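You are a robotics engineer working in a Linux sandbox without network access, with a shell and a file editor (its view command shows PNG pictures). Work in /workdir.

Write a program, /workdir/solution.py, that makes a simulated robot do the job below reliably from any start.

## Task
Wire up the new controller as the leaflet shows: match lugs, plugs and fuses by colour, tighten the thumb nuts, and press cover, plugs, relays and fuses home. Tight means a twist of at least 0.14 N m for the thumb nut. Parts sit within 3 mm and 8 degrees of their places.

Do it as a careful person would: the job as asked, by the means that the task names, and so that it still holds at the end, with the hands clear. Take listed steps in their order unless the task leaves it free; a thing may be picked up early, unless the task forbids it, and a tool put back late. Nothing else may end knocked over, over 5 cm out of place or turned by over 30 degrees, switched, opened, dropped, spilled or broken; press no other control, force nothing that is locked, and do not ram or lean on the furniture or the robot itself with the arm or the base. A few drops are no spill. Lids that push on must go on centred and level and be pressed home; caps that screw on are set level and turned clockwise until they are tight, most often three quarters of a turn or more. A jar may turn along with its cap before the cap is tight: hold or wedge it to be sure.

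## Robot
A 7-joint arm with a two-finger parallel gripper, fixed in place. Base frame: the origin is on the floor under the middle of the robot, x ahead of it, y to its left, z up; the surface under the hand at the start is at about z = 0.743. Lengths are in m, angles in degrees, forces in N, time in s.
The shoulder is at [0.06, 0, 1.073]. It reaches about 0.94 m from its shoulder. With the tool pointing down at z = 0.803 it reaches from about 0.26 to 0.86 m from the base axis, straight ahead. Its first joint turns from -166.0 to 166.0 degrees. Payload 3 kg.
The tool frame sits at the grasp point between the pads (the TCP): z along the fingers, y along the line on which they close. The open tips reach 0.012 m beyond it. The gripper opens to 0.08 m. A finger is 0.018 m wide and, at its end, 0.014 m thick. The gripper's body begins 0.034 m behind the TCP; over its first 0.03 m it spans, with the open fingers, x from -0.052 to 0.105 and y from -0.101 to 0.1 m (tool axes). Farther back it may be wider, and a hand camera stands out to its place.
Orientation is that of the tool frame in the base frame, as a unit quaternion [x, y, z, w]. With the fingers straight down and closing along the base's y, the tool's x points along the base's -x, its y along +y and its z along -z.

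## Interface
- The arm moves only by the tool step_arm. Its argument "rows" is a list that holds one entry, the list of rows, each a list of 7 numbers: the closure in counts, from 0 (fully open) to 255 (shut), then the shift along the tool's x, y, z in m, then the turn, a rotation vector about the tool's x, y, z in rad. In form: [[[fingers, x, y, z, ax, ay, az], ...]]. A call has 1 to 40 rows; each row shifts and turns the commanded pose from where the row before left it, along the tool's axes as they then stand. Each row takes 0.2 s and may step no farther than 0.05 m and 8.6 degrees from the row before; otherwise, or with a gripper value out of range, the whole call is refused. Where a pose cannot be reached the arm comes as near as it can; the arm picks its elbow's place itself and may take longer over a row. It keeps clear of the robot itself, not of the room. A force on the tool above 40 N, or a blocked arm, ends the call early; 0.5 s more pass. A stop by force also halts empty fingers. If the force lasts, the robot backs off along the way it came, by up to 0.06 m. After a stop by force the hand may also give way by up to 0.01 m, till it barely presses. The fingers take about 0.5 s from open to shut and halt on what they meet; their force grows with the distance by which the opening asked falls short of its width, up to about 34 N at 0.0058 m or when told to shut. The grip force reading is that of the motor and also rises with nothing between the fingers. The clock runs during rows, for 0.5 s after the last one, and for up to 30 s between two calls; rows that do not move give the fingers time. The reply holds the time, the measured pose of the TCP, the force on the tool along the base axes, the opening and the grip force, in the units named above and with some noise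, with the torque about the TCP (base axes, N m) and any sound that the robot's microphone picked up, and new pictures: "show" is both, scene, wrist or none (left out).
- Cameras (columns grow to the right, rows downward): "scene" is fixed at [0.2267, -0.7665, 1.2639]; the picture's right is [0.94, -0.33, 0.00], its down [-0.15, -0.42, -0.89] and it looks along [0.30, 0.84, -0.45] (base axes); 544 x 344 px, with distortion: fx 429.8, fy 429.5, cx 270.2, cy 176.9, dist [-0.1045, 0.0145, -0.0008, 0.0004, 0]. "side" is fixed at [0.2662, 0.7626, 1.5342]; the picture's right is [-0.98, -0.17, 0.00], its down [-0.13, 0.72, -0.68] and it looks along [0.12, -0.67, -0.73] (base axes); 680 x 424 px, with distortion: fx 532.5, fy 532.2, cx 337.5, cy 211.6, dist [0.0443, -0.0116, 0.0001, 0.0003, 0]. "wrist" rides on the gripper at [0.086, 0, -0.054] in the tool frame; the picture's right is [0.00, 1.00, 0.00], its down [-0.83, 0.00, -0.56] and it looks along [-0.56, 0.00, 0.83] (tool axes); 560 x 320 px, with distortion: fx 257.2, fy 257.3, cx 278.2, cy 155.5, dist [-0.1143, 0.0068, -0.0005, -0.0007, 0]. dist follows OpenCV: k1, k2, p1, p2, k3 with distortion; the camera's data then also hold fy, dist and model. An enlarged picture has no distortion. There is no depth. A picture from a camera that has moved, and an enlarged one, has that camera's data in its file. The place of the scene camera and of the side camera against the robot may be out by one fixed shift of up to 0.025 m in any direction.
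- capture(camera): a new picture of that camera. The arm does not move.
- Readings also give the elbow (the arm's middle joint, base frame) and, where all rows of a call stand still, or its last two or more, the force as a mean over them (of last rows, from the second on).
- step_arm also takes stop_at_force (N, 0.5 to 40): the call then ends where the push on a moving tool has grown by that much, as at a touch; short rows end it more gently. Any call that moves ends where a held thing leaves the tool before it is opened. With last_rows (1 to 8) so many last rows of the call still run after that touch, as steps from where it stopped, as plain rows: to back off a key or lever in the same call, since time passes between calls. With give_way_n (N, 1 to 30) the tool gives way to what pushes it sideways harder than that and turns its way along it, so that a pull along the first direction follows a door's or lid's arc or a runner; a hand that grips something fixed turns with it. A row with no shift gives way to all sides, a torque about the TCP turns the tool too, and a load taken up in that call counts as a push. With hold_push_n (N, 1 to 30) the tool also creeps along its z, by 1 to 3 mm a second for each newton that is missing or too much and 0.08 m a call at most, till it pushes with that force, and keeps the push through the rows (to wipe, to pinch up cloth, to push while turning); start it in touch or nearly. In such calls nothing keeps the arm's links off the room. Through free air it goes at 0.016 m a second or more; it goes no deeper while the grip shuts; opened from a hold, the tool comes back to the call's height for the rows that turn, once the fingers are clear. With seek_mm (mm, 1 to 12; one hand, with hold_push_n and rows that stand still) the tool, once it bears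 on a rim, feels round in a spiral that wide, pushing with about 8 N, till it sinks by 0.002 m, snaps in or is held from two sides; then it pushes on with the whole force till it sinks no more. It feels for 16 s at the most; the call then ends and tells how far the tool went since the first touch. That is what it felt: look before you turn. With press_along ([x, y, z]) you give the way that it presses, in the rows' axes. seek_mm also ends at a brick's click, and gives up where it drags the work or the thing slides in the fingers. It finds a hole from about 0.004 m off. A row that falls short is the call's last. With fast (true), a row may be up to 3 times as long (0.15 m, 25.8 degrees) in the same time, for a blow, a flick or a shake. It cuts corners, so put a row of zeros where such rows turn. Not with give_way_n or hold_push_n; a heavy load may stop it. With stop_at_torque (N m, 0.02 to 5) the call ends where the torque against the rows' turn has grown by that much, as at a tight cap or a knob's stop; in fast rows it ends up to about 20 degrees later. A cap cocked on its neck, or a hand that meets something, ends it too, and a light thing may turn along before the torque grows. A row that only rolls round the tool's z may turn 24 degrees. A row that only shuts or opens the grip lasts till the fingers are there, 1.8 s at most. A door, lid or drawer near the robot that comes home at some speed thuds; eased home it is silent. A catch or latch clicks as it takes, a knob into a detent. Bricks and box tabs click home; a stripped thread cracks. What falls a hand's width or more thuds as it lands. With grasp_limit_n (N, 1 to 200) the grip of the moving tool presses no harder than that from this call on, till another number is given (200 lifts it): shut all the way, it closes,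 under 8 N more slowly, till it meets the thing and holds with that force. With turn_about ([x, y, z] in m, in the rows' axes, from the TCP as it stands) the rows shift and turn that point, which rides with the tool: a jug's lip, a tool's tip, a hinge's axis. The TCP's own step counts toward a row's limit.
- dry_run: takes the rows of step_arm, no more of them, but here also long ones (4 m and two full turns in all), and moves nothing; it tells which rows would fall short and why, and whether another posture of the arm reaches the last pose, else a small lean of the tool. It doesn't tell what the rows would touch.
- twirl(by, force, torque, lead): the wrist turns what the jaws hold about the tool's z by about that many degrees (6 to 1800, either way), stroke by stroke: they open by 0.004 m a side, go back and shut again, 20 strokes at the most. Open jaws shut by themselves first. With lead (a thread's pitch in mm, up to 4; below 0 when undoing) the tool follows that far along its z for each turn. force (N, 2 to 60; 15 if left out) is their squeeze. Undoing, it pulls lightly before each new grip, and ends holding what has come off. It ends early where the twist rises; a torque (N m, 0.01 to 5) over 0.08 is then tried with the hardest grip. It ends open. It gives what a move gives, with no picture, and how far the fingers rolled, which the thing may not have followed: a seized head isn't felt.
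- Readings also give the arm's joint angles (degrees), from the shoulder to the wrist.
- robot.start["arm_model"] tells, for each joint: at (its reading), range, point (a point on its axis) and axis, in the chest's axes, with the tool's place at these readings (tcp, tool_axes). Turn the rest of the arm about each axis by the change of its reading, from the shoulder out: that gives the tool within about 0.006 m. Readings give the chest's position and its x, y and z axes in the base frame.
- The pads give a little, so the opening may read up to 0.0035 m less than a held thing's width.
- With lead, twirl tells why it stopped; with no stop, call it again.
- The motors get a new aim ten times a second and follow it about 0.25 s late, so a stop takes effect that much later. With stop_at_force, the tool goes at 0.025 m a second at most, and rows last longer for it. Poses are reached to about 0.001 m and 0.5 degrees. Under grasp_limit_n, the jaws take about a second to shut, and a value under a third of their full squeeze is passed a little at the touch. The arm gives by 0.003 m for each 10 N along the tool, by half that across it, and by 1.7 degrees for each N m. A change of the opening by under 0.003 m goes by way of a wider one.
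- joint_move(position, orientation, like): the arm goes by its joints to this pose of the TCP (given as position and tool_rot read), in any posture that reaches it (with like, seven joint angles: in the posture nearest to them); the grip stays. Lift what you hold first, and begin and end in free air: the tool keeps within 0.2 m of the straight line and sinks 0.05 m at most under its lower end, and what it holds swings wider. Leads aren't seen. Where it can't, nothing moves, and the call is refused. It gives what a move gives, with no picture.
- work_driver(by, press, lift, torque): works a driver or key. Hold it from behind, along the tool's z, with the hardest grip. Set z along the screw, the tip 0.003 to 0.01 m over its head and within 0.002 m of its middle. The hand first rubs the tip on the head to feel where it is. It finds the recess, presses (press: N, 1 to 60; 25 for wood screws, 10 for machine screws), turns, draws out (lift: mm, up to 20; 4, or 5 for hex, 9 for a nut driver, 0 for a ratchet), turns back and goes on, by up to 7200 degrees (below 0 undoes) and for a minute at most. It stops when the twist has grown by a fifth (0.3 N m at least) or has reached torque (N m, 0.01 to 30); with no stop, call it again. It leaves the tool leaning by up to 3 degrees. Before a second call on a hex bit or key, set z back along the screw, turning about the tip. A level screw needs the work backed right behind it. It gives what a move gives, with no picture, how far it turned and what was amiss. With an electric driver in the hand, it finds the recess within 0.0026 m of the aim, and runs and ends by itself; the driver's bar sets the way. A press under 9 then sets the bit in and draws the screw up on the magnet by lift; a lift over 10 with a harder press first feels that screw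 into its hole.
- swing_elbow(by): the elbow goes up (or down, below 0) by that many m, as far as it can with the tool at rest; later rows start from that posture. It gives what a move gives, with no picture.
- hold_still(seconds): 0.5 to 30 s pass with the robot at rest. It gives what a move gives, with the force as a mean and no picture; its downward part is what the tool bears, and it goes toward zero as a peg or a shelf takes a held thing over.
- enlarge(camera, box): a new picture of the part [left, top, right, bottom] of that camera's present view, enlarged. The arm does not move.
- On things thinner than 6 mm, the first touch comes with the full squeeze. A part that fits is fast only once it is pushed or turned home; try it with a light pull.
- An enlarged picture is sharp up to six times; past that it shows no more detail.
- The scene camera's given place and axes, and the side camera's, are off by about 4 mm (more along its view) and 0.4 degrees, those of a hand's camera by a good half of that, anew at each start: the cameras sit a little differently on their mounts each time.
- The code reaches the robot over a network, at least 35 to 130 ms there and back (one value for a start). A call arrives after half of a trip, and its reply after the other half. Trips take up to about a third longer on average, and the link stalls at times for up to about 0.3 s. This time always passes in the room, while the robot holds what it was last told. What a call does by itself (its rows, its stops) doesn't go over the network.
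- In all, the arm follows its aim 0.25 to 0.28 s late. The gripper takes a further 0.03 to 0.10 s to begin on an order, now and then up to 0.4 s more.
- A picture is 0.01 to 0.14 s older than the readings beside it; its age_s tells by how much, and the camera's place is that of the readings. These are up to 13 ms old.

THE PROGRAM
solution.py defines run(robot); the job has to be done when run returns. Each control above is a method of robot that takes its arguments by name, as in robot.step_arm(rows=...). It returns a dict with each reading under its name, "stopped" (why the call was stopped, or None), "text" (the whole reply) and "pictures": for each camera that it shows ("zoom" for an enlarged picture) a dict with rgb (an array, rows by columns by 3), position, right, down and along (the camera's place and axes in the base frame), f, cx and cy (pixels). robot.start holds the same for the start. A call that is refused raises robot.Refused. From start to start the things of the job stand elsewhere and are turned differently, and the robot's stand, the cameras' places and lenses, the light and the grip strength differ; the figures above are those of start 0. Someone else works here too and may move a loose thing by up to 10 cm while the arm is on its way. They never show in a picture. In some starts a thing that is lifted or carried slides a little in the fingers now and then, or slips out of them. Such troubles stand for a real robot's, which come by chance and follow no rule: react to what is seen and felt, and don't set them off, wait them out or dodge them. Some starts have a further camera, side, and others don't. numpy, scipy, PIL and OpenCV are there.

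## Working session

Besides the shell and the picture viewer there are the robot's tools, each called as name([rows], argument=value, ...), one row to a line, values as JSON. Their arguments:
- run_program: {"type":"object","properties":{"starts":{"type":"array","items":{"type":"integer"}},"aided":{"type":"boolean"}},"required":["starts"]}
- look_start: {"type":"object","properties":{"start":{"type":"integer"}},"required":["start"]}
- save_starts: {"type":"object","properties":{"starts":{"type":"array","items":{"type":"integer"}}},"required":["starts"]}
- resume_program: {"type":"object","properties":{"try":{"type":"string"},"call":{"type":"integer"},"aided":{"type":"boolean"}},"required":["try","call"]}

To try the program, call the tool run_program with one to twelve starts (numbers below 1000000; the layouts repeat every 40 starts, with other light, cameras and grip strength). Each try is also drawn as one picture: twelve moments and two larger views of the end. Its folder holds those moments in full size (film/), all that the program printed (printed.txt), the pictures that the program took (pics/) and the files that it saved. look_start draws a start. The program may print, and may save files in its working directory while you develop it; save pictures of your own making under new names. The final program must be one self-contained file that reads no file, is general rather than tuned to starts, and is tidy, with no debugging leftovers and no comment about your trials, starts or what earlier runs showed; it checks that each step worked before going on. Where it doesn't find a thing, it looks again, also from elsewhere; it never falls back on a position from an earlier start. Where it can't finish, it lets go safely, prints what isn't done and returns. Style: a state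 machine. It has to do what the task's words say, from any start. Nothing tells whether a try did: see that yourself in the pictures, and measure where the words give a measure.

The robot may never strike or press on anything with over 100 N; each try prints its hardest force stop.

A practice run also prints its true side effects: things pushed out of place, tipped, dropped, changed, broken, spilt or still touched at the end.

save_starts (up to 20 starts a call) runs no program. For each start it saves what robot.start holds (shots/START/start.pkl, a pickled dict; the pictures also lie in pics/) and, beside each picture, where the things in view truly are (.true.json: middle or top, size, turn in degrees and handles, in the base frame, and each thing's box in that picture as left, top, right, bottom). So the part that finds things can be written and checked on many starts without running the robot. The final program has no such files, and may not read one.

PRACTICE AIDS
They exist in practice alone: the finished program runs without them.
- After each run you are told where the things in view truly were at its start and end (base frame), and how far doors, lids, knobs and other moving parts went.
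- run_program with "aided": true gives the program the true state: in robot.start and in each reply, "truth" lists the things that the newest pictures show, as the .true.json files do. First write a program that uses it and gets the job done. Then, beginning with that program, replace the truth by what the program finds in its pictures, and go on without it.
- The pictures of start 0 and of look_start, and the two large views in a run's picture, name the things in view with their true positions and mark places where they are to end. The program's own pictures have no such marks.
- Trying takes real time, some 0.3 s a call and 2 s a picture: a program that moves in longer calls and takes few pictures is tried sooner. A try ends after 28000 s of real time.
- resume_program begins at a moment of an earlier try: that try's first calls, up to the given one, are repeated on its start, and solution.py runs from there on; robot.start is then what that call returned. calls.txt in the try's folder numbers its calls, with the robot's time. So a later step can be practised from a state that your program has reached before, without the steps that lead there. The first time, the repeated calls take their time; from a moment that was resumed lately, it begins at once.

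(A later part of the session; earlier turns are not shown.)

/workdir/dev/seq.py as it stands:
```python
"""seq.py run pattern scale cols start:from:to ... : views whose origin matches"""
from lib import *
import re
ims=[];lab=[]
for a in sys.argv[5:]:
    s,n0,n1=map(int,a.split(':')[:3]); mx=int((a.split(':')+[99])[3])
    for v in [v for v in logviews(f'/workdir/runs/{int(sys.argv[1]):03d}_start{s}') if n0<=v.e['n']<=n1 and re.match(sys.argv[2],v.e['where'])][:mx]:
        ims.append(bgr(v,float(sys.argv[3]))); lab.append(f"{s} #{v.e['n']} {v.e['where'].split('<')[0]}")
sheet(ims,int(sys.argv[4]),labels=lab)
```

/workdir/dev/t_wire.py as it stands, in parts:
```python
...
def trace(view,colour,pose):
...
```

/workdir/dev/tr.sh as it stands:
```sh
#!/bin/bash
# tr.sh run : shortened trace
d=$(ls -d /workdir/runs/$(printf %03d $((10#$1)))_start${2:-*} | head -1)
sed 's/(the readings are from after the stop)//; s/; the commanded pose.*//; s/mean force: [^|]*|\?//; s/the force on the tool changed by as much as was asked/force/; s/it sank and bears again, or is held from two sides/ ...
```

run_program(starts=[40,41,42,44,45,46,47,48,49,50,51,52])

```text
start 40: the program ran to its end; ended at 2091 s after 1551 calls; force stops 2, the hardest at 54 N; side effects: none; picture: runs/021_start40/film.png
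truly, at the start (base frame, m): red power lug middle [0.617, 0.283, 0.749], turned -115.0 degrees; yellow power lug middle [0.568, 0.274, 0.748], turned -90.0 degrees; green power lug middle [0.51, 0.258, 0.748], turned -90.0 degrees; blue power lug middle [0.471, 0.248, 0.748], turned -87.0 degrees; black power lug middle [0.441, 0.16, 0.748], turned -89.0 degrees; thumb nut middle [0.281, 0.378, 0.75], turned -94.0 degrees; thumb nut middle [0.308, 0.342, 0.75], turned -90.0 degrees; thumb nut middle [0.285, 0.272, 0.75], turned -87.0 degrees; thumb nut middle [0.29, 0.228, 0.75], turned -19.0 degrees; thumb nut middle [0.282, 0.092, 0.75], turned 155.0 degrees; terminal cover middle [0.577, 0.38, 0.752], turned -1.0 degrees; white throttle plug middle [0.485, -0.187, 0.749], turned -2.0 degrees; orange hall plug middle [0.55, -0.175, 0.749], turned 5.0 degrees; purple brake plug middle [0.606, -0.207, 0.749], turned 0.0 degrees; power relay middle [0.37, 0.37, 0.765], turned -90.0 degrees; power relay middle [0.373, 0.304, 0.765], turned 178.0 degrees
truly, at the end (base frame, m): red power lug middle [0.395, 0.135, 0.762], turned 4.0 degrees; yellow power lug middle [0.393, 0.093, 0.761], turned 3.0 degrees; green power lug middle [0.393, 0.05, 0.761], turned 0.0 degrees; blue power lug middle [0.393, 0.008, 0.761], turned 1.0 degrees; black power lug middle [0.393, -0.035, 0.761], turned -2.0 degrees; thumb nut middle [0.375, 0.05, 0.772], turned 120.0 degrees; thumb nut middle [0.375, 0.092, 0.772], turned 112.0 degrees; thumb nut middle [0.375, -0.034, 0.772], turned -78.0 degrees; thumb nut middle [0.375, 0.008, 0.772], turned 141.0 degrees; thumb nut middle [0.282, 0.092, 0.75], turned 155.0 degrees; terminal cover middle [0.577, 0.38, 0.752], turned -1.0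 degrees; white throttle plug middle [0.487, -0.199, 0.749], turned -18.0 degrees; orange hall plug middle [0.556, -0.186, 0.749], turned -13.0 degrees; purple brake plug middle [0.606, -0.207, 0.749], turned 0.0 degrees; power relay middle [0.37, 0.37, 0.765], turned -90.0 degrees; power relay middle [0.495, 0.24, 0.763], turned 121.0 degrees

start 41: the program ran to its end; ended at 1239 s after 814 calls; force stops 11, the hardest at 40 N; side effects: none; picture: runs/021_start41/film.png
truly, at the start (base frame, m): red power lug middle [0.602, 0.256, 0.748], turned -97.0 degrees; yellow power lug middle [0.573, 0.19, 0.748], turned 79.0 degrees; green power lug middle [0.53, 0.214, 0.748], turned -94.0 degrees; blue power lug middle [0.479, 0.241, 0.748], turned -83.0 degrees; black power lug middle [0.458, 0.076, 0.749], turned -71.0 degrees; thumb nut middle [0.299, 0.387, 0.75], turned -64.0 degrees; thumb nut middle [0.315, 0.335, 0.75], turned -92.0 degrees; thumb nut middle [0.268, 0.31, 0.75], turned -31.0 degrees; thumb nut middle [0.301, 0.256, 0.75], turned -86.0 degrees; thumb nut middle [0.289, 0.209, 0.75], turned -118.0 degrees; terminal cover middle [0.622, 0.416, 0.752], turned -1.0 degrees; white throttle plug middle [0.485, -0.168, 0.749], turned 4.0 degrees; orange hall plug middle [0.534, -0.203, 0.749], turned -4.0 degrees; purple brake plug middle [0.581, -0.178, 0.749], turned 4.0 degrees; power relay middle [0.37, 0.37, 0.765], turned -90.0 degrees; power relay middle [0.431, 0.318, 0.756], turned 90.0 degrees
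truly, at the end (base frame, m): red power lug middle [0.393, 0.138, 0.761], turned 12.0 degrees; yellow power lug middle [0.391, 0.084, 0.761], turned -26.0 degrees; green power lug middle [0.393, 0.05, 0.761], turned -1.0 degrees; blue power lug middle [0.393, 0.009, 0.761], turned 1.0 degrees; black power lug middle [0.394, -0.033, 0.761], turned 0.0 degrees; thumb nut middle [0.299, 0.387, 0.75], turned -64.0 degrees; thumb nut middle [0.375, 0.092, 0.772], turned 74.0 degrees; thumb nut middle [0.375, 0.05, 0.772], turned 91.0 degrees; thumb nut middle [0.375, -0.034, 0.772], turned 73.0 degrees; thumb nut middle [0.375, 0.008, 0.772], turned 19.0 degrees; terminal cover middle [0.622, 0.416, 0.752], turned -1.0 degrees; white throttle plug middle [0.484, -0.177, 0.749], turned -6.0 degrees; orange hall plug middle [0.534, -0.203, 0.749], turned -7.0 degrees; purple brake plug middle [0.581, -0.178, 0.749], turned 3.0 degrees; power relay middle [0.37, 0.37, 0.765], turned -90.0 degrees; power relay middle [0.431, 0.318, 0.756], turned 90.0 degrees

start 42: the program ran to its end; ended at 1526 s after 842 calls; force stops 0; side effects: none; picture: runs/021_start42/film.png
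truly, at the start (base frame, m): red power lug middle [0.32, 0.511, 0.749], turned -146.0 degrees; yellow power lug middle [0.297, 0.555, 0.748], turned -44.0 degrees; green power lug middle [0.305, 0.466, 0.75], turned 37.0 degrees; blue power lug middle [0.259, 0.481, 0.749], turned -38.0 degrees; black power lug middle [0.247, 0.443, 0.748], turned -45.0 degrees; thumb nut middle [-0.001, 0.486, 0.75], turned 52.0 degrees; thumb nut middle [0.037, 0.455, 0.75], turned -33.0 degrees; thumb nut middle [0.079, 0.423, 0.75], turned -42.0 degrees; thumb nut middle [0.132, 0.379, 0.75], turned 101.0 degrees; thumb nut middle [0.138, 0.298, 0.75], turned 93.0 degrees; terminal cover middle [0.194, 0.646, 0.752], turned 40.0 degrees; white throttle plug middle [0.532, 0.234, 0.749], turned 44.0 degrees; orange hall plug middle [0.599, 0.23, 0.749], turned 52.0 degrees; purple brake plug middle [0.644, 0.292, 0.749], turned 44.0 degrees; power relay middle [0.071, 0.523, 0.765], turned -45.0 degrees; power relay middle [0.111, 0.483, 0.765], turned -45.0 degrees
truly, at the end (base frame, m): red power lug middle [0.386, 0.595, 0.761], turned -13.0 degrees; yellow power lug middle [0.335, 0.577, 0.748], turned -60.0 degrees; green power lug middle [0.352, 0.354, 0.752], turned 36.0 degrees; blue power lug middle [0.343, 0.284, 0.763], turned 44.0 degrees; black power lug middle [0.374, 0.253, 0.761], turned 38.0 degrees; thumb nut middle [-0.001, 0.486, 0.75], turned 52.0 degrees; thumb nut middle [0.037, 0.455, 0.75], turned -33.0 degrees; thumb nut middle [0.079, 0.423, 0.75], turned -42.0 degrees; thumb nut middle [0.132, 0.379, 0.75], turned 101.0 degrees; thumb nut middle [0.253, 0.521, 0.753], turned -33.0 degrees; terminal cover middle [0.194, 0.646, 0.752], turned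 40.0 degrees; white throttle plug middle [0.566, 0.215, 0.749], turned 20.0 degrees; orange hall plug middle [0.602, 0.229, 0.749], turned 47.0 degrees; purple brake plug middle [0.644, 0.292, 0.749], turned 44.0 degrees; power relay middle [0.071, 0.523, 0.765], turned -45.0 degrees; power relay middle [0.111, 0.483, 0.765], turned -45.0 degrees

start 44: the program ran to its end; ended at 2640 s after 1571 calls; force stops 3, the hardest at 44 N; side effects: none; picture: runs/021_start44/film.png
truly, at the start (base frame, m): red power lug middle [0.432, 0.715, 0.748], turned -66.0 degrees; yellow power lug middle [0.379, 0.678, 0.748], turned -44.0 degrees; green power lug middle [0.359, 0.642, 0.748], turned -49.0 degrees; blue power lug middle [0.357, 0.593, 0.748], turned -45.0 degrees; black power lug middle [0.353, 0.549, 0.748], turned -45.0 degrees; thumb nut middle [0.118, 0.6, 0.75], turned -43.0 degrees; thumb nut middle [0.151, 0.562, 0.75], turned 50.0 degrees; thumb nut middle [0.189, 0.541, 0.75], turned -42.0 degrees; thumb nut middle [0.227, 0.48, 0.75], turned -37.0 degrees; thumb nut middle [0.239, 0.437, 0.75], turned 36.0 degrees; terminal cover middle [0.266, 0.792, 0.752], turned 68.0 degrees; white throttle plug middle [0.643, 0.336, 0.749], turned 42.0 degrees; orange hall plug middle [0.711, 0.355, 0.749], turned 44.0 degrees; purple brake plug middle [0.767, 0.4, 0.749], turned 52.0 degrees; power relay middle [0.107, 0.659, 0.754], turned 3.0 degrees; power relay middle [0.217, 0.589, 0.765], turned -45.0 degrees
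truly, at the end (base frame, m): red power lug middle [0.36, 0.479, 0.761], turned 45.0 degrees; yellow power lug middle [0.39, 0.45, 0.761], turned 46.0 degrees; green power lug middle [0.418, 0.421, 0.761], turned 49.0 degrees; blue power lug middle [0.448, 0.391, 0.761], turned 48.0 degrees; black power lug middle [0.479, 0.36, 0.761], turned 44.0 degrees; thumb nut middle [0.347, 0.466, 0.772], turned -117.0 degrees; thumb nut middle [0.407, 0.407, 0.772], turned -107.0 degrees; thumb nut middle [0.377, 0.436, 0.772], turned 20.0 degrees; thumb nut middle [0.436, 0.377, 0.772], turned 128.0 degrees; thumb nut middle [0.466, 0.347, 0.772], turned -135.0 degrees; terminal cover middle [0.407, 0.407, 0.777], turned -45.0 degrees; white throttle plug middle [0.558, 0.349, 0.758], turned -45.0 degrees; orange hall plug middle [0.585, 0.322, 0.758], turned -45.0 degrees; purple brake plug middle [0.612, 0.295, 0.759], turned -45.0 degrees; power relay middle [0.49, 0.266, 0.775], turned -45.0 degrees; power relay middle [0.325, 0.466, 0.803], turned 31.0 degrees

start 45: the program ran to its end; ended at 2142 s after 1244 calls; force stops 2, the hardest at 43 N; side effects: none; picture: runs/021_start45/film.png
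truly, at the start (base frame, m): red power lug middle [0.412, 0.57, 0.748], turned 35.0 degrees; yellow power lug middle [0.331, 0.538, 0.748], turned -38.0 degrees; green power lug middle [0.292, 0.506, 0.748], turned -41.0 degrees; blue power lug middle [0.277, 0.466, 0.748], turned -51.0 degrees; black power lug middle [0.314, 0.391, 0.748], turned -45.0 degrees; thumb nut middle [0.049, 0.452, 0.75], turned -40.0 degrees; thumb nut middle [0.073, 0.417, 0.75], turned 131.0 degrees; thumb nut middle [0.098, 0.378, 0.75], turned -43.0 degrees; thumb nut middle [0.143, 0.363, 0.75], turned -45.0 degrees; thumb nut middle [0.179, 0.339, 0.75], turned -48.0 degrees; terminal cover middle [0.269, 0.698, 0.752], turned 54.0 degrees; white throttle plug middle [0.575, 0.177, 0.749], turned 52.0 degrees; orange hall plug middle [0.612, 0.231, 0.749], turned 42.0 degrees; purple brake plug middle [0.695, 0.267, 0.749], turned 48.0 degrees; power relay middle [0.196, 0.547, 0.76], turned -159.0 degrees; power relay middle [0.169, 0.493, 0.76], turned -51.0 degrees
truly, at the end (base frame, m): red power lug middle [0.291, 0.338, 0.761], turned 46.0 degrees; yellow power lug middle [0.319, 0.308, 0.761], turned 45.0 degrees; green power lug middle [0.349, 0.278, 0.761], turned 46.0 degrees; blue power lug middle [0.378, 0.249, 0.761], turned 47.0 degrees; black power lug middle [0.408, 0.219, 0.761], turned 46.0 degrees; thumb nut middle [0.276, 0.325, 0.772], turned 140.0 degrees; thumb nut middle [0.306, 0.295, 0.772], turned -91.0 degrees; terminal cover middle [0.336, 0.265, 0.777], turned 135.0 degrees; white throttle plug middle [0.487, 0.207, 0.758], turned -45.0 degrees; orange hall plug middle [0.514, 0.181, 0.758], turned -45.0 degrees; purple brake plug middle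 [0.541, 0.154, 0.759], turned -45.0 degrees; power relay middle [0.421, 0.124, 0.776], turned -47.0 degrees; power relay middle [0.41, 0.152, 0.798], turned -56.0 degrees; large orange fuse middle [0.143, 0.405, 0.746], turned 15.0 degrees; large green fuse middle [0.229, 0.447, 0.747], turned -102.0 degrees; yellow power wire middle [0.411, 0.344, 0.752]

start 46: the program ran to its end; ended at 2611 s after 1487 calls; force stops 4, the hardest at 44 N; side effects: none; picture: runs/021_start46/film.png
truly, at the start (base frame, m): red power lug middle [0.496, 0.533, 0.748], turned 59.0 degrees; yellow power lug middle [0.402, 0.543, 0.748], turned -49.0 degrees; green power lug middle [0.4, 0.49, 0.748], turned -39.0 degrees; blue power lug middle [0.347, 0.46, 0.748], turned -41.0 degrees; black power lug middle [0.385, 0.389, 0.748], turned -52.0 degrees; thumb nut middle [0.124, 0.454, 0.75], turned -49.0 degrees; thumb nut middle [0.103, 0.415, 0.75], turned 66.0 degrees; thumb nut middle [0.195, 0.392, 0.75], turned 76.0 degrees; thumb nut middle [0.176, 0.34, 0.75], turned 86.0 degrees; thumb nut middle [0.227, 0.326, 0.75], turned -94.0 degrees; terminal cover middle [0.287, 0.634, 0.752], turned -143.0 degrees; white throttle plug middle [0.657, 0.184, 0.749], turned 50.0 degrees; orange hall plug middle [0.703, 0.197, 0.749], turned 41.0 degrees; purple brake plug middle [0.744, 0.281, 0.749], turned 50.0 degrees; power relay middle [0.177, 0.488, 0.765], turned -45.0 degrees; power relay middle [0.217, 0.448, 0.765], turned -45.0 degrees
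truly, at the end (base frame, m): red power lug middle [0.361, 0.338, 0.761], turned 46.0 degrees; yellow power lug middle [0.389, 0.309, 0.761], turned 49.0 degrees; green power lug middle [0.42, 0.278, 0.761], turned 44.0 degrees; blue power lug middle [0.449, 0.249, 0.761], turned 45.0 degrees; black power lug middle [0.478, 0.219, 0.761], turned 48.0 degrees; thumb nut middle [0.347, 0.325, 0.772], turned -130.0 degrees; thumb nut middle [0.407, 0.265, 0.772], turned 148.0 degrees; thumb nut middle [0.436, 0.235, 0.772], turned -163.0 degrees; thumb nut middle [0.466, 0.206, 0.772], turned 121.0 degrees; thumb nut middle [0.377, 0.295, 0.772], turned -49.0 degrees; terminal cover middle [0.407, 0.265, 0.777], turned -45.0 degrees; white throttle plug middle [0.558, 0.208, 0.759], turned -45.0 degrees; orange hall plug middle [0.585, 0.181, 0.759], turned -45.0 degrees; purple brake plug middle [0.612, 0.154, 0.758], turned -45.0 degrees; power relay middle [0.53, 0.085, 0.774], turned -45.0 degrees; power relay middle [0.488, 0.123, 0.776], turned -47.0 degrees

start 47: the program ran to its end; ended at 2723 s after 1899 calls; force stops 8, the hardest at 46 N; side effects: none; picture: runs/021_start47/film.png
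truly, at the start (base frame, m): red power lug middle [0.416, 0.468, 0.748], turned 61.0 degrees; yellow power lug middle [0.396, 0.417, 0.749], turned -17.0 degrees; green power lug middle [0.333, 0.47, 0.748], turned -49.0 degrees; blue power lug middle [0.364, 0.322, 0.748], turned -52.0 degrees; black power lug middle [0.407, 0.328, 0.749], turned 48.0 degrees; thumb nut middle [0.071, 0.398, 0.75], turned -53.0 degrees; thumb nut middle [0.109, 0.354, 0.75], turned -43.0 degrees; thumb nut middle [0.145, 0.385, 0.75], turned 66.0 degrees; thumb nut middle [0.137, 0.328, 0.75], turned -51.0 degrees; thumb nut middle [0.217, 0.258, 0.75], turned 119.0 degrees; terminal cover middle [0.33, 0.696, 0.752], turned 71.0 degrees; white throttle plug middle [0.634, 0.126, 0.749], turned 48.0 degrees; orange hall plug middle [0.669, 0.162, 0.749], turned 43.0 degrees; purple brake plug middle [0.701, 0.236, 0.749], turned 41.0 degrees; power relay middle [0.188, 0.51, 0.76], turned -93.0 degrees; power relay middle [0.182, 0.412, 0.765], turned -45.0 degrees
truly, at the end (base frame, m): red power lug middle [0.416, 0.468, 0.748], turned 61.0 degrees; yellow power lug middle [0.396, 0.417, 0.749], turned -17.0 degrees; green power lug middle [0.333, 0.47, 0.748], turned -49.0 degrees; blue power lug middle [0.364, 0.322, 0.748], turned -52.0 degrees; black power lug middle [0.407, 0.328, 0.749], turned 48.0 degrees; thumb nut middle [0.071, 0.398, 0.75], turned -53.0 degrees; thumb nut middle [0.109, 0.354, 0.75], turned -43.0 degrees; thumb nut middle [0.145, 0.385, 0.75], turned 66.0 degrees; thumb nut middle [0.137, 0.328, 0.75], turned -51.0 degrees; thumb nut middle [0.217, 0.258, 0.75], turned 119.0 degrees; terminal cover middle [0.33, 0.696, 0.752], turned 71.0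 degrees; white throttle plug middle [0.634, 0.126, 0.749], turned 48.0 degrees; orange hall plug middle [0.669, 0.162, 0.749], turned 43.0 degrees; purple brake plug middle [0.701, 0.236, 0.749], turned 41.0 degrees; power relay middle [0.188, 0.51, 0.76], turned -93.0 degrees; power relay middle [0.182, 0.412, 0.765], turned -45.0 degrees

start 48: the program ran to its end; ended at 1717 s after 1116 calls; force stops 7, the hardest at 60 N; side effects: none; picture: runs/021_start48/film.png
truly, at the start (base frame, m): red power lug middle [0.412, 0.51, 0.748], turned -46.0 degrees; yellow power lug middle [0.409, 0.451, 0.748], turned -40.0 degrees; green power lug middle [0.37, 0.43, 0.748], turned -41.0 degrees; blue power lug middle [0.365, 0.372, 0.748], turned -50.0 degrees; black power lug middle [0.353, 0.337, 0.748], turned -45.0 degrees; thumb nut middle [0.123, 0.39, 0.75], turned -40.0 degrees; thumb nut middle [0.154, 0.356, 0.75], turned -41.0 degrees; thumb nut middle [0.224, 0.241, 0.75], turned -43.0 degrees; thumb nut middle [0.171, 0.301, 0.75], turned -54.0 degrees; thumb nut middle [0.247, 0.272, 0.75], turned 135.0 degrees; terminal cover middle [0.315, 0.558, 0.752], turned 41.0 degrees; white throttle plug middle [0.659, 0.138, 0.749], turned 51.0 degrees; orange hall plug middle [0.709, 0.151, 0.749], turned 51.0 degrees; purple brake plug middle [0.759, 0.174, 0.749], turned 49.0 degrees; power relay middle [0.177, 0.417, 0.765], turned -45.0 degrees; power relay middle [0.217, 0.377, 0.765], turned -45.0 degrees
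truly, at the end (base frame, m): red power lug middle [0.357, 0.271, 0.761], turned 59.0 degrees; yellow power lug middle [0.39, 0.237, 0.761], turned 45.0 degrees; green power lug middle [0.419, 0.208, 0.761], turned 47.0 degrees; blue power lug middle [0.449, 0.178, 0.761], turned 47.0 degrees; black power lug middle [0.479, 0.148, 0.761], turned 45.0 degrees; thumb nut middle [0.436, 0.165, 0.772], turned -77.0 degrees; thumb nut middle [0.407, 0.194, 0.772], turned -163.0 degrees; thumb nut middle [0.466, 0.135, 0.772], turned -158.0 degrees; thumb nut middle [0.377, 0.224, 0.772], turned 88.0 degrees; thumb nut middle [0.461, 0.212, 0.753], turned 48.0 degrees; terminal cover middle [0.315, 0.558, 0.752], turned 41.0 degrees; white throttle plug middle [0.687, 0.124, 0.749], turned 30.0 degrees; orange hall plug middle [0.712, 0.149, 0.749], turned 39.0 degrees; purple brake plug middle [0.759, 0.174, 0.749], turned 49.0 degrees; power relay middle [0.177, 0.417, 0.765], turned -45.0 degrees; power relay middle [0.357, 0.411, 0.763], turned -45.0 degrees

start 49: the program ran to its end; ended at 1518 s after 986 calls; force stops 2, the hardest at 40 N; side effects: none; picture: runs/021_start49/film.png
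truly, at the start (base frame, m): red power lug middle [0.432, 0.503, 0.749], turned 121.0 degrees; yellow power lug middle [0.398, 0.524, 0.748], turned -49.0 degrees; green power lug middle [0.373, 0.487, 0.748], turned -45.0 degrees; blue power lug middle [0.348, 0.465, 0.748], turned -47.0 degrees; black power lug middle [0.384, 0.397, 0.748], turned -39.0 degrees; thumb nut middle [0.091, 0.449, 0.75], turned -121.0 degrees; thumb nut middle [0.128, 0.411, 0.75], turned -45.0 degrees; thumb nut middle [0.182, 0.398, 0.75], turned -41.0 degrees; thumb nut middle [0.202, 0.309, 0.75], turned -60.0 degrees; thumb nut middle [0.244, 0.333, 0.75], turned -45.0 degrees; terminal cover middle [0.344, 0.64, 0.752], turned 51.0 degrees; white throttle plug middle [0.651, 0.165, 0.749], turned 46.0 degrees; orange hall plug middle [0.677, 0.236, 0.749], turned 43.0 degrees; purple brake plug middle [0.75, 0.282, 0.749], turned 46.0 degrees; power relay middle [0.094, 0.483, 0.754], turned 5.0 degrees; power relay middle [0.217, 0.448, 0.765], turned -45.0 degrees
truly, at the end (base frame, m): red power lug middle [0.353, 0.343, 0.762], turned 71.0 degrees; yellow power lug middle [0.391, 0.309, 0.761], turned 46.0 degrees; green power lug middle [0.419, 0.279, 0.761], turned 47.0 degrees; blue power lug middle [0.449, 0.249, 0.761], turned 46.0 degrees; black power lug middle [0.48, 0.218, 0.761], turned 40.0 degrees; thumb nut middle [0.377, 0.295, 0.772], turned -175.0 degrees; thumb nut middle [0.367, 0.331, 0.768], turned -37.0 degrees; thumb nut middle [0.436, 0.235, 0.772], turned 133.0 degrees; thumb nut middle [0.466, 0.206, 0.772], turned -150.0 degrees; thumb nut middle [0.407, 0.265, 0.772], turned -34.0 degrees; terminal cover middle [0.344, 0.64, 0.752],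 turned 51.0 degrees; white throttle plug middle [0.661, 0.156, 0.749], turned 30.0 degrees; orange hall plug middle [0.692, 0.233, 0.749], turned 20.0 degrees; purple brake plug middle [0.75, 0.282, 0.749], turned 46.0 degrees; power relay middle [0.094, 0.483, 0.754], turned 5.0 degrees; power relay middle [0.217, 0.448, 0.765], turned -45.0 degrees

start 50: the program ran to its end; ended at 650 s after 445 calls; force stops 10, the hardest at 48 N; side effects: none; picture: runs/021_start50/film.png
truly, at the start (base frame, m): red power lug middle [0.428, 0.56, 0.748], turned -41.0 degrees; yellow power lug middle [0.388, 0.552, 0.748], turned -44.0 degrees; green power lug middle [0.378, 0.514, 0.748], turned -51.0 degrees; blue power lug middle [0.343, 0.489, 0.748], turned -37.0 degrees; black power lug middle [0.381, 0.4, 0.748], turned -50.0 degrees; thumb nut middle [0.103, 0.441, 0.75], turned -35.0 degrees; thumb nut middle [0.177, 0.402, 0.75], turned -40.0 degrees; thumb nut middle [0.15, 0.371, 0.75], turned -150.0 degrees; thumb nut middle [0.22, 0.365, 0.75], turned -46.0 degrees; thumb nut middle [0.198, 0.325, 0.75], turned -147.0 degrees; terminal cover middle [0.355, 0.651, 0.752], turned -147.0 degrees; white throttle plug middle [0.676, 0.188, 0.749], turned 39.0 degrees; orange hall plug middle [0.719, 0.205, 0.749], turned 49.0 degrees; purple brake plug middle [0.759, 0.277, 0.749], turned 49.0 degrees; power relay middle [0.203, 0.556, 0.76], turned -167.0 degrees; power relay middle [0.188, 0.46, 0.765], turned -157.0 degrees
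truly, at the end (base frame, m): red power lug middle [0.357, 0.341, 0.761], turned 60.0 degrees; yellow power lug middle [0.385, 0.313, 0.763], turned 68.0 degrees; green power lug middle [0.418, 0.279, 0.762], turned 49.0 degrees; blue power lug middle [0.447, 0.25, 0.765], turned 54.0 degrees; black power lug middle [0.478, 0.221, 0.761], turned 50.0 degrees; thumb nut middle [0.103, 0.441, 0.75], turned -35.0 degrees; thumb nut middle [0.449, 0.295, 0.753], turned 141.0 degrees; thumb nut middle [0.479, 0.205, 0.771], turned 104.0 degrees; thumb nut middle [0.22, 0.365, 0.75], turned -46.0 degrees; thumb nut middle [0.199, 0.325, 0.75], turned -142.0 degrees; terminal cover middle [0.355, 0.651, 0.752], turned -147.0 degrees; white throttle plug middle [0.686, 0.181, 0.749], turned 28.0 degrees; orange hall plug middle [0.719, 0.205, 0.749], turned 49.0 degrees; purple brake plug middle [0.759, 0.277, 0.749], turned 49.0 degrees; power relay middle [0.203, 0.556, 0.76], turned -167.0 degrees; power relay middle [0.189, 0.462, 0.765], turned -158.0 degrees

start 51: the program ran to its end; ended at 1809 s after 984 calls; force stops 1, the hardest at 51 N; side effects: none; picture: runs/021_start51/film.png
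truly, at the start (base frame, m): red power lug middle [0.406, 0.603, 0.749], turned 120.0 degrees; yellow power lug middle [0.331, 0.605, 0.748], turned -46.0 degrees; green power lug middle [0.318, 0.561, 0.748], turned -44.0 degrees; blue power lug middle [0.285, 0.506, 0.748], turned -50.0 degrees; black power lug middle [0.351, 0.457, 0.748], turned 107.0 degrees; thumb nut middle [0.054, 0.53, 0.75], turned -150.0 degrees; thumb nut middle [0.078, 0.49, 0.75], turned -25.0 degrees; thumb nut middle [0.112, 0.465, 0.75], turned -45.0 degrees; thumb nut middle [0.15, 0.424, 0.75], turned 69.0 degrees; thumb nut middle [0.164, 0.373, 0.75], turned -87.0 degrees; terminal cover middle [0.22, 0.67, 0.752], turned 58.0 degrees; white throttle plug middle [0.578, 0.255, 0.749], turned 38.0 degrees; orange hall plug middle [0.621, 0.284, 0.749], turned 42.0 degrees; purple brake plug middle [0.654, 0.327, 0.749], turned 40.0 degrees; power relay middle [0.106, 0.559, 0.765], turned -45.0 degrees; power relay middle [0.146, 0.518, 0.765], turned -45.0 degrees
truly, at the end (base frame, m): red power lug middle [0.29, 0.409, 0.761], turned 47.0 degrees; yellow power lug middle [0.319, 0.379, 0.761], turned 45.0 degrees; green power lug middle [0.348, 0.35, 0.761], turned 49.0 degrees; blue power lug middle [0.378, 0.32, 0.761], turned 46.0 degrees; black power lug middle [0.409, 0.291, 0.761], turned 46.0 degrees; thumb nut middle [0.276, 0.395, 0.772], turned 108.0 degrees; thumb nut middle [0.306, 0.366, 0.772], turned -70.0 degrees; thumb nut middle [0.366, 0.306, 0.772], turned -7.0 degrees; thumb nut middle [0.336, 0.336, 0.772], turned -94.0 degrees; thumb nut middle [0.395, 0.276, 0.772], turned -60.0 degrees; terminal cover middle [0.336, 0.336, 0.777], turned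 135.0 degrees; white throttle plug middle [0.487, 0.278, 0.759], turned -45.0 degrees; orange hall plug middle [0.514, 0.251, 0.759], turned -45.0 degrees; purple brake plug middle [0.541, 0.224, 0.759], turned -45.0 degrees; power relay middle [0.459, 0.155, 0.775], turned -45.0 degrees; power relay middle [0.417, 0.194, 0.777], turned -45.0 degrees

start 52: the program ran to its end; ended at 2281 s after 1458 calls; force stops 2, the hardest at 43 N; side effects: none; picture: runs/021_start52/film.png
truly, at the start (base frame, m): red power lug middle [0.386, 0.717, 0.748], turned -37.0 degrees; yellow power lug middle [0.35, 0.682, 0.748], turned -46.0 degrees; green power lug middle [0.286, 0.658, 0.748], turned -45.0 degrees; blue power lug middle [0.282, 0.603, 0.748], turned -41.0 degrees; black power lug middle [0.285, 0.55, 0.748], turned -45.0 degrees; thumb nut middle [0.027, 0.601, 0.75], turned 96.0 degrees; thumb nut middle [0.055, 0.562, 0.75], turned -42.0 degrees; thumb nut middle [0.112, 0.547, 0.75], turned -55.0 degrees; thumb nut middle [0.133, 0.501, 0.75], turned 128.0 degrees; thumb nut middle [0.156, 0.462, 0.75], turned -170.0 degrees; terminal cover middle [0.24, 0.772, 0.752], turned 43.0 degrees; white throttle plug middle [0.573, 0.348, 0.749], turned 48.0 degrees; orange hall plug middle [0.626, 0.366, 0.749], turned 40.0 degrees; purple brake plug middle [0.661, 0.406, 0.749], turned 43.0 degrees; power relay middle [0.106, 0.629, 0.765], turned -45.0 degrees; power relay middle [0.146, 0.589, 0.765], turned -45.0 degrees
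truly, at the end (base frame, m): red power lug middle [0.29, 0.48, 0.761], turned 46.0 degrees; yellow power lug middle [0.319, 0.449, 0.761], turned 45.0 degrees; green power lug middle [0.349, 0.42, 0.761], turned 46.0 degrees; blue power lug middle [0.378, 0.391, 0.761], turned 49.0 degrees; black power lug middle [0.408, 0.36, 0.761], turned 46.0 degrees; thumb nut middle [0.276, 0.466, 0.772], turned -115.0 degrees; thumb nut middle [0.306, 0.436, 0.772], turned -17.0 degrees; thumb nut middle [0.336, 0.407, 0.772], turned -125.0 degrees; thumb nut middle [0.395, 0.347, 0.772], turned -42.0 degrees; thumb nut middle [0.366, 0.377, 0.772], turned 111.0 degrees; terminal cover middle [0.336, 0.407, 0.777], turned 135.0 degrees; white throttle plug middle [0.487, 0.349, 0.758], turned -45.0 degrees; orange hall plug middle [0.514, 0.322, 0.758], turned -45.0 degrees; purple brake plug middle [0.541, 0.295, 0.759], turned -45.0 degrees; power relay middle [0.367, 0.276, 0.776], turned -174.0 degrees; power relay middle [0.422, 0.264, 0.779], turned -45.0 degrees
```

```bash
cd /workdir/dev && cat > sum.sh <<'E'
#!/bin/bash
# sum.sh run : setbacks of each start
for d in $(ls -dv /workdir/runs/$(printf %03d $((10#$1)))_start${2:-*}); do echo "--- $(basename $d)"; awk '/^  #/{n=$1} !/^  #|^   fit|^== |^TUMB|^ /{m=substr($0,1,84); if(m==p){printf " %s",n} else {printf "\n%s %s",m,n}; p=m}END{print ""}' $d/trace.txt | sed 's/thumb nut on the/nut/g; s/ stud:/:/; /^$/d'; done
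E
./sum.sh 21
```

```text
--- 021_start40
nut green: stopped in row 9: the held thing left the tool; the com #311
nut yellow: the relay 1 is in the way #434
nut red: it is nowhere to be seen #639 #710 #800 #894
nut red: there is no room to grip it #967 #1059
nut red: it is nowhere to be seen #1159
nut red: there is no room to grip it #1256
nut red: it is nowhere to be seen #1351
nut red: there is no room to grip it #1430
nut red: it is nowhere to be seen #1546
Not done: nut red stud, cover, white plug, orange plug, purple plug, re #1551
--- 021_start41
nut yellow: it is no longer where it was seen #362
nut yellow: the lug under it stays askew #480
nut yellow: it is not home yet #486
nut yellow: the lug under it stays askew #562
nut yellow: it is not home yet #568
nut yellow: the lug under it stays askew #647
nut yellow: it is not home yet #653
nut yellow: the lug under it stays askew #727
nut yellow: it is not home yet #733
nut yellow: the lug under it stays askew #803
nut yellow: it is not home yet #811
Not done: nut yellow stud, nut red stud, cover, white plug #814
--- 021_start42
green lug: the red lug is in the way #70
green lug: the fingers do not hold it as planned #101
green lug: the yellow lug is in the way #175
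green lug: the fingers do not hold it as planned #279
green lug: the green fuse is in the way #339
green fuse: there is no room to grip it #381
green lug: the green fuse is in the way #392
green fuse: there is no room to grip it #436
green lug: there is no room to grip it #447 #485 #534 #581
green lug: the nut black stud is in the way #630
green lug: there is no room to grip it #663 #676 #736 #771
green lug: the yellow lug is in the way #808
green lug: there is no room to grip it #837
Not done: green lug, yellow lug, red lug, nut black stud, thumb nut on  #842
--- 021_start44
relay 1: stopped in row 12: the force on the tool passed its limit at 40 N (the read #611
relay 1: stopped in row 20: the force on the tool passed its limit at 44 N (the read #665
relay 1: the fingers do not hold it as planned #685
relay 1: the fingers meet something beside it #735 #802
relay 1: the fingers do not hold it as planned #817
relay 1: the fingers meet something beside it #929
relay 2: it is nowhere to be seen #1073 #1133 #1191 #1258 #1325 #1385 #1442 #1500 #1566
OUT OF TIME #1568
Not done: relay 2, green fuse, orange fuse. #1571
--- 021_start45
red lug: it is not home yet #112
yellow lug: it is not home yet #138
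nut yellow: it is no longer where it was seen #430
relay 2: stopped in row 26: the force on the tool passed its limit at 43 N (the read #719
relay 2: it is nowhere to be seen #774 #824 #884 #938 #1002 #1042 #1088 #1138 #1197 #1239
Not done: relay 2, green fuse, orange fuse. #1244
--- 021_start46
nut blue: it is no longer where it was seen #220
relay 1: it is nowhere to be seen #655 #703 #749 #801 #844 #883 #921
relay 2: stopped in row 14: the force on the tool passed its limit at 44 N (the read #995
relay 2: the fingers do not hold it as planned #1058
green fuse: stopped in row 3: the held thing left the tool; the commanded pose is no #1102 #1125 #1152 #1170 #1189
green fuse: the fingers do not hold it as planned #1206
green fuse: stopped in row 3: the force on the tool passed its limit at 40 N (the re #1230
green fuse: stopped in row 7: the force on the tool passed its limit at 40 N (the re #1274
green fuse: it is nowhere to be seen #1371 #1482
OUT OF TIME #1484
Not done: green fuse, orange fuse. #1487
--- 021_start47
black lug: it is nowhere to be seen #236 #450 #634 #842 #1051 #1254 #1469 #1680 #1894
OUT OF TIME #1896
Not done: black lug, blue lug, green lug, yellow lug, red lug, nut blac #1899
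--- 021_start48
nut black: stopped in row 1: the force on the tool passed its limi #148
nut black: it is not seen at its seat #154
nut black: stopped in row 1: the force on the tool passed its limi #200
nut black: it is not seen at its seat #206
nut green: the fingers do not find it on the stud #442
nut green: it is not seen at its seat #448
nut yellow: the nut red stud is in the way #577
nut red: there is no room to grip it #586
nut yellow: the nut red stud is in the way #601
nut red: there is no room to grip it #610
nut yellow: the relay 1 is in the way #623
nut red: there is no room to grip it #773 #814 #855 #877 #892 #1000 #1044 #1096 #1111
Not done: nut red stud, cover, white plug, orange plug, purple plug, re #1116
--- 021_start49
yellow lug: it is not home yet #138
yellow lug: the fingers do not hold it as planned #147
yellow lug: it is not home yet #153
nut yellow: stopped in row 14: the held thing left the tool; the c #456
nut red: it is nowhere to be seen #726
nut red: there is no room to grip it #760 #780 #804 #866 #887 #909
nut red: the fingers do not find it on the stud #949
nut red: it is not seen at its seat #955
nut red: there is no room to grip it #968 #981
Not done: nut red stud, cover, white plug, orange plug, purple plug, re #986
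--- 021_start50
nut black: stopped in row 1: the force on the tool passed its limi #149
nut black: it is not seen at its seat #155
nut black: the fingers do not hold it as planned #195
nut black: stopped in row 1: the force on the tool passed its limi #229 #234 #277 #282
nut black: the fingers do not find it on the stud #334
nut black: it is not seen at its seat #340
nut black: the green fuse is in the way #361
nut black: stopped in row 1: the force on the tool passed its limi #428 #434
Not done: nut black stud, nut blue stud, nut  #445
--- 021_start51
black lug: stopped in row 29: the held thing left the tool; the commanded pose is no #38
black lug: the fingers meet something beside it #68
red lug: the fingers do not hold it as planned #181
relay 1: stopped in row 14: the force on the tool passed its limit at 51 N (the read #714
relay 2: it is not seen at its seat #815
green fuse: there is no room to grip it #879 #889 #899 #909 #919 #929 #939 #949 #959 #969 #979
Not done: green fuse, orange fuse. #984
--- 021_start52
nut black: it is no longer where it was seen #128
relay 2: stopped in row 29: the force on the tool passed its limit at 43 N (the read #747
relay 2: it is nowhere to be seen #818 #887 #955 #1019 #1088 #1156 #1229 #1303 #1376 #1452
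Not done: relay 2, green fuse, orange fuse. #1458
```

```bash
cd /workdir/dev && cat > tt.sh <<'E'
#!/bin/bash
# tt.sh run start from to [grep -v pattern]
./tr.sh $1 $2 | awk -v a=$3 -v b=$4 '/^ #/{n=substr($1,2)+0} n>=a && n<=b' | grep -Ev "${5:-^$}" | cut -c1-${W:-170}
E
chmod +x tt.sh; ./tt.sh 21 52 690 752 'view|fit approach'
```

```text
== pick_up purple plug (after call 690, cpu 45)
 #691 t1130 settle<reach_down p[230.6 -225.4 31.8] y87 l2 d[0.7 1.1 -0.3] F[0.1 -0.1 0.3] w29.1/0 
 #692 t1131 settle<reach_down p[231.2 -226. 32.8] y87 l2 d[1.3 0.6 0.8] F[-0.4 -0.9 -0.3] w29.1/0 
 #693 t1132 settle<reach_down p[229.6 -227.6 31.5] y87 l2 d[-0.3 -1.1 -0.6] F[0.4 -0.4 0.7] w29.1/0 
 #694 t1134 touch<reach_down p[228.7 -227.6 14.2] y87 l2 d[-1.1 -1.1 0.2] F[0. -1. -0.6] w29.1/0 
 #695 t1135 pick_up p[228.6 -227.7 14.1] y87 l2 d[-1.2 -1.2 0.1] F[-0.7 -0.1 -0.1] w19.3/23 
 #696 t1136 pick_up p[228.8 -227. 44.4] y87 l2 d[-1. -0.6 0.4] F[-0.2 -0.6 -1.3] w19.3/23 
 #697 t1140 travel<carry p[81.6 -222.8 43.3] y0 l0 d[0.1 1.2 -0.6] F[-0.7 0.4 -0.7] w19.3/23 
 fit pose_in_hand q0.98 at[82.1 -223. 36. ] moved[0.3 -0.2 0.2 -0.1 -0.2 0.4]
 fit pose_in_hand q0.82 at[83.3 -222.9 35.2] moved[-0.6 -0.2 0.4 -0.2 1.5 0.2]
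== put_in purple plug (after call 698, cpu 45)
 #699 t1142 settle<install p[80.6 -224. 22.9] y-1 l0 d[-0.5 -0.3 0.2] F[-0.1 0.8 -0.3] w19.3/23 
 #700 t1146 seek<install p[67.2 -224. 22.9] y-0 l2 d[0. 0. 0.] F[2.2 -0.1 -0.4] w19.3/23 went: [-0.0052, -0.0051, 0.0004] | heard: snap | stop 8: sank
 #701 t1147 let_go<install p[67.2 -224. 22.9] y-0 l2 d[-0. -0. 0.] F[-1. 0.4 0.3] w25.2/0 
 #702 t1148 let_go<install p[66. -222.6 53.1] y-0 l2 d[-1.2 1.3 0.2] F[0.4 -0.3 -0.1] w25.2/0 
== check purple plug (after call 702, cpu 45)
 #703 t1150 travel<look_at_seat p[73.4 -224. 99.1] y-0 l10 d[0.6 0.1 0.3] F[-1.2 -0.4 0.4] w25.2/0 
 fit look_at_seat q0.97 at[68.5 -223.7 15.4] moved[-0.2 0.3 0. -0.3 0. -0.1]
== search relay 1 (after call 704, cpu 45)
 #705 t1153 travel<look_around p[-65.4 293.8 236.7] y-0 l3 d[0. 3.8 0.6] F[0.2 -0.6 0. ] w25.2/0 
 fit any_pose_in q0.87 at[-5.4 262.9 27.3] x[1. 0.01 -0.02] z[0.02 -0. 1. ]
 fit any_pose_in q0.85 at[-5.2 263. 26.9] x[1. 0. -0.01] z[0.01 -0.01 1. ]
== plan relay 1 (after call 712, cpu 50)
 route cost 0.9 w28/37 y180 l-1 m60 -> seat y180 l0 m21 coil None
== approach relay 1 (after call 712, cpu 50)
 #713 t1169 travel<approach p[-5.2 263.5 80. ] y180 l1 d[-0.1 0.6 -1.9] F[-0.6 0.4 -0.5] w37.5/0 
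== pick_up relay 1 (after call 714, cpu 50)
 #715 t1170 settle<reach_down p[-6.3 264. 59.1] y180 l1 d[-1.2 1.1 -1.8] F[-0.8 0.1 -0.7] w37.5/0 
 #716 t1171 settle<reach_down p[-4.3 262.2 61.5] y180 l1 d[0.8 -0.8 0.6] F[-0.2 0.1 0.3] w37.5/0 
 #717 t1172 settle<reach_down p[-5.2 263. 61.2] y180 l1 d[-0.1 0. 0.3] F[-0.6 -0.8 -0.7] w37.5/0 
 #718 t1174 touch<reach_down p[-4. 263.4 32.7] y180 l1 d[1.2 0.4 0.7] F[-0.8 0.2 -0.5] w37.5/0 
 #719 t1176 pick_up p[-3.8 263.1 32.8] y180 l1 d[1.3 0.2 0.8] F[0.5 0.1 0.6] w28.7/23 
 #720 t1177 pick_up p[-3.9 262.3 63.2] y180 l1 d[1.3 -0.7 1.2] F[0. -0.3 -0.9] w28.7/23 
 #721 t1182 travel<carry p[-39.9 -158.3 65.3] y180 l0 d[-1.2 -0.3 0.7] F[-0.6 0.3 0. ] w28.7/23 
 fit pose_in_hand q0.98 at[-40.4 -158.1 60.7] moved[0.7 0.2 1.2 -0.3 -1.6 -0.3]
 fit pose_in_hand q0.97 at[-40.5 -158.1 60.7] moved[0.7 0.2 1.1 -0.3 -4.6 -0.3]
== put_in relay 1 (after call 722, cpu 51)
 #723 t1184 settle<install p[-40.2 -158.4 56.7] y180 l1 d[-0.8 -0.3 1.3] F[-0.1 1.1 -0.4] w28.7/23 
 #724 t1184 settle<install p[-39.5 -158.8 56.1] y180 l1 d[-0.3 -0.6 0.7] F[0.5 -0.2 -0.6] w28.7/23 
 #725 t1185 settle<install p[-40. -158.3 55. ] y180 l2 d[-0.7 -0.1 -0.4] F[-0.1 0.6 -0.5] w28.7/23 
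 #726 t1189 seek<install p[-37.9 -157.9 41.7] y180 l2 d[0. 0. 0.] F[-0.6 -0.3 0.4] w28.7/23 went: [0.0007, 0.001, -0.0104] | heard: snap | stop 8: sank
 #727 t1190 let_go<install p[-37.9 -157.9 41.7] y180 l2 d[-0. -0. 0.] F[-0.4 -0.3 1.4] w34.4/0 
 #728 t1191 let_go<install p[-38.4 -157.5 71.9] y180 l2 d[-0.5 0.3 0.2] F[-0.9 0.1 -0.8] w34.4/0 
== check relay 1 (after call 728, cpu 51)
 #729 t1197 travel<look_at_seat p[-33.7 -157.7 114.8] y0 l10 d[0.2 0.3 -0.3] F[0.2 0.2 1.3] w34.4/0 
 fit look_at_seat q0.90 at[-39.9 -158. 37.3] moved[0.1 -0. 0.5 0.3 -0.3 0.1]
== search relay 2 (after call 730, cpu 51)
 #731 t1200 travel<look_around p[-65.9 289.7 236.1] y-0 l3 d[-0.6 -0.4 -0. ] F[0.2 -0.6 0. ] w34.4/0 
 fit any_pose_in q0.78 at[-5.4 319.9 27.3] x[1. -0. -0.04] z[0.04 0.01 1. ]
 fit any_pose_in q0.77 at[-5.1 319.9 27. ] x[1. 0. -0.02] z[0.02 0. 1. ]
== plan relay 2 (after call 738, cpu 56)
 route cost 0.9 w28/37 y0 l1 m59 -> seat y-0 l-0 m49 coil None
== approach relay 2 (after call 738, cpu 56)
 #739 t1221 travel<approach p[-6.8 319. 80.4] y0 l1 d[-1.7 -0.9 -1.5] F[-0.6 0.7 -0.5] w37.8/0 
== pick_up relay 2 (after call 740, cpu 57)
 #741 t1222 settle<reach_down p[-6.9 320.9 60.9] y0 l1 d[-1.6 1.1 -0.2] F[-0.3 -0. 0.4] w37.8/0 
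 #742 t1223 settle<reach_down p[-6.3 319.1 59.6] y0 l1 d[-0.9 -0.6 -1.6] F[0. -0.4 -0.8] w37.8/0 
 #743 t1224 settle<reach_down p[-5.4 320. 60.8] y0 l1 d[-0. 0.2 -0.3] F[0.3 0.4 0.5] w37.8/0 
 #744 t1227 touch<reach_down p[-3.5 319.2 32.3] y0 l1 d[1.9 -0.6 0.1] F[0.1 -0.4 -0.2] w37.8/0 
 #745 t1228 pick_up p[-3.5 319. 32.3] y0 l1 d[1.9 -0.7 0.1] F[0.2 -1.1 0.1] w28.7/23 
 #746 t1229 pick_up p[-3.7 319. 63.8] y0 l1 d[1.7 -0.8 1.6] F[-0.3 0.1 -0.5] w28.7/23 
 #747 t1235 travel<carry p[-31.1 -152.3 83.4] y1 l2 d[0. 0. 0.] F[0.1 5.4 0.7] w32.8/23 stop 29: the force on the tool passed its limit at 43 N 
relay 2: stop 29: the force on the tool passed its limit at 43 N 
== recover relay 2 (after call 747, cpu 57)
 #748 t1236 touch<let_go_safely p[-31. -149.5 83.8] y1 l2 d[0. 0. 0.] F[-0.1 5.4 1.7] w31.0/23 stop 2: force
 #749 t1238 let_go<let_go_safely p[-30.9 -148.7 84.2] y1 l2 d[0.1 0.8 0.4] F[-0.4 0.1 0.4] w38.7/0 
 #750 t1239 let_go<let_go_safely p[-31.2 -152.8 112.6] y1 l2 d[-0.2 -3.4 -1.2] F[-0.4 -0.3 -0.1] w38.7/0 
== search relay 2 (after call 750, cpu 57)
 #751 t1241 travel<look_around p[-98.4 -153.3 236.3] y-0 l3 d[-1.9 -1. 0.2] F[0.1 -0.4 0.3] w38.7/0 
```

```bash
cd /workdir/dev && W=150 ./tt.sh 21 48 136 155 'view|fit approach|settle<reach'; W=150 ./tt.sh 21 50 143 150 'view|fit approach'
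```

```text
 #136 t228 pick_up p[-98.1 161.5 21.9] y-87 l0 d[-0.6 -0.1 -0. ] F[-0.6 0.1 -0.1] w19.5/38 
 #137 t229 pick_up p[-98.5 161.3 51.6] y-87 l0 d[-0.9 -0.3 -0.3] F[-0.2 0.9 -0.2] w19.5/38 
 #138 t233 travel<carry p[-0.7 -83.5 60.9] y-0 l0 d[-0.7 0.5 -0.3] F[-0.4 0.4 0.2] w19.5/38 
 fit pose_in_hand q0.61 at[-0.2 -83.2 36.3] moved[0.5 0.3 -0.5 0.5 0.4 -0.1]
 fit pose_in_hand q0.77 at[3.2 -83.6 34.3] moved[-1.1 -0.1 0.6 -0. 0.1 -0.2]
== put_in thumb nut on the black stud (after call 139, cpu 19)
 #140 t234 settle<install p[-3.3 -84. 55.5] y0 l3 d[-0.8 -0.1 -0.3] F[0.1 0.2 0.7] w19.5/38 
 #141 t236 touch<install p[-3.4 -83.8 51.9] y0 l3 d[0. 0. 0.] F[0.5 -0.1 -0.2] w19.5/38 stop 3: force
 #142 t238 roll_to<install p[-3.4 -84.6 51.9] y-129 l3 d[0. 0. 0.] F[-0.7 2. 3.5] w19.5/38 
 #143 t239 run_down<install p[-3.9 -84.1 50.8] y-129 l3 d[-0.5 0.5 -1.1] F[-0.7 0.4 0.6] w27.4/0 
 #144 t240 settle<run_down p[0.7 -83.4 43.8] y-129 l0 d[0.6 0.6 -1.4] F[-0.7 -0. 1. ] w27.4/0 
 #145 t240 settle<run_down p[0.5 -83.4 44.9] y-129 l0 d[0.5 0.6 -0.3] F[0.1 -0.2 0.5] w27.4/0 
 #146 t242 roll_to<run_down p[-7. -71.9 45. ] y-60 l2 d[0. 0. 0.] F[-1.5 4.6 2. ] w27.5/0 stop 5: the force on the tool passed its limit at 60 N 
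 #147 t243 settle<run_down p[-3.8 -74. 47.7] y-61 l1 d[-3.8 10. 2.5] F[-14.5 30.5 16.1] w27.4/0 
 #148 t244 settle<run_down p[-4. -73.8 47.5] y-61 l1 d[0. 0. 0.] F[-4.3 6.6 3.9] w28.0/0 stop 1: the force on the tool passed its limit at 46 N 
thumb nut on the black stud: stop 1: the force on the tool passed its limit at 46 N 
== recover thumb nut on the black stud (after call 148, cpu 19)
 #149 t245 let_go<let_go_safely p[-3.9 -73.9 47.5] y-61 l1 d[0.1 -0.1 0. ] F[-4. 5.4 4.2] w28.0/0 
 #150 t246 let_go<let_go_safely p[-2.7 -75.1 76.4] y-61 l1 d[1.4 -1.3 -1.1] F[-0. 0.6 0.6] w27.9/0 
== check thumb nut on the black stud (after call 150, cpu 19)
 #151 t249 travel<look_at_seat p[6.6 -84.8 111.7] y0 l10 d[0.5 -0.8 -0.6] F[-0.1 -0.1 -0.6] w27.9/0 
 fit look_at_seat q0.27 at[0. -84. 25.8] moved[0. -0. 0.2 -0. -0.2 0. ]
 #153 t252 travel<look_at_seat p[2.4 -78.7 112. ] y70 l10 d[0.4 -0.4 -0.2] F[-0.7 -0.4 0.5] w27.9/0 
 fit look_at_seat q0.26 at[0. -84. 19.6] moved[0. 0. -0. -0.2 0.1 -0. ]
thumb nut on the black stud: it is not seen at its seat
== recover thumb nut on the black stud (after call 154, cpu 19)
 #155 t252 let_go<let_go_safely p[2.4 -78.7 112. ] y70 l10 d[0.4 -0.4 -0.2] F[-0.4 -0.8 0.8] w27.9/0 
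 #143 t228 roll_to<install p[-3.2 -82.7 51.8] y-121 l1 d[0. 0. 0.] F[-0.6 -0.3 3.6] w18.9/37 
 #144 t228 run_down<install p[-3.3 -82.7 50.4] y-121 l1 d[-0.1 -0. -1.4] F[0.4 -0.1 0.2] w27.0/0 
 #145 t229 settle<run_down p[1.3 -83.6 44.3] y-121 l0 d[1.3 0.4 -1. ] F[-0.8 1.5 0.4] w27.3/1 
 #146 t230 settle<run_down p[-0.3 -84.2 45.1] y-121 l0 d[-0.3 -0.2 -0.2] F[0.1 0.4 -0.7] w27.1/0 
 #147 t232 roll_to<run_down p[-10.1 -78.6 50.4] y-32 l1 d[0. 0. 0.] F[-0.8 4.7 1.5] w30.8/1 stop 6: the force on the tool passed its limit at 43 N 
 #148 t233 settle<run_down p[-8.6 -80.9 51. ] y-32 l1 d[-8.6 3. 5.8] F[-27. 14.1 23.4] w28.4/2 
 #149 t234 settle<run_down p[-7. -80.6 52.1] y-32 l1 d[0. 0. 0.] F[-2.9 3.7 5.3] w27.7/0 stop 1: the force on the tool passed its limit at 43 N 
thumb nut on the black stud: stop 1: the force on the tool passed its limit at 43 N 
== recover thumb nut on the black stud (after call 149, cpu 19)
 #150 t235 let_go<let_go_safely p[-7.8 -79.9 52.3] y-32 l1 d[-0.8 0.6 0.2] F[-5.4 5.5 7.7] w27.7/0 
```

```bash
cd /workdir/dev && python seq.py 21 . 0.55 4 48:125:155 50:130:156
```

```text
(no output)
```

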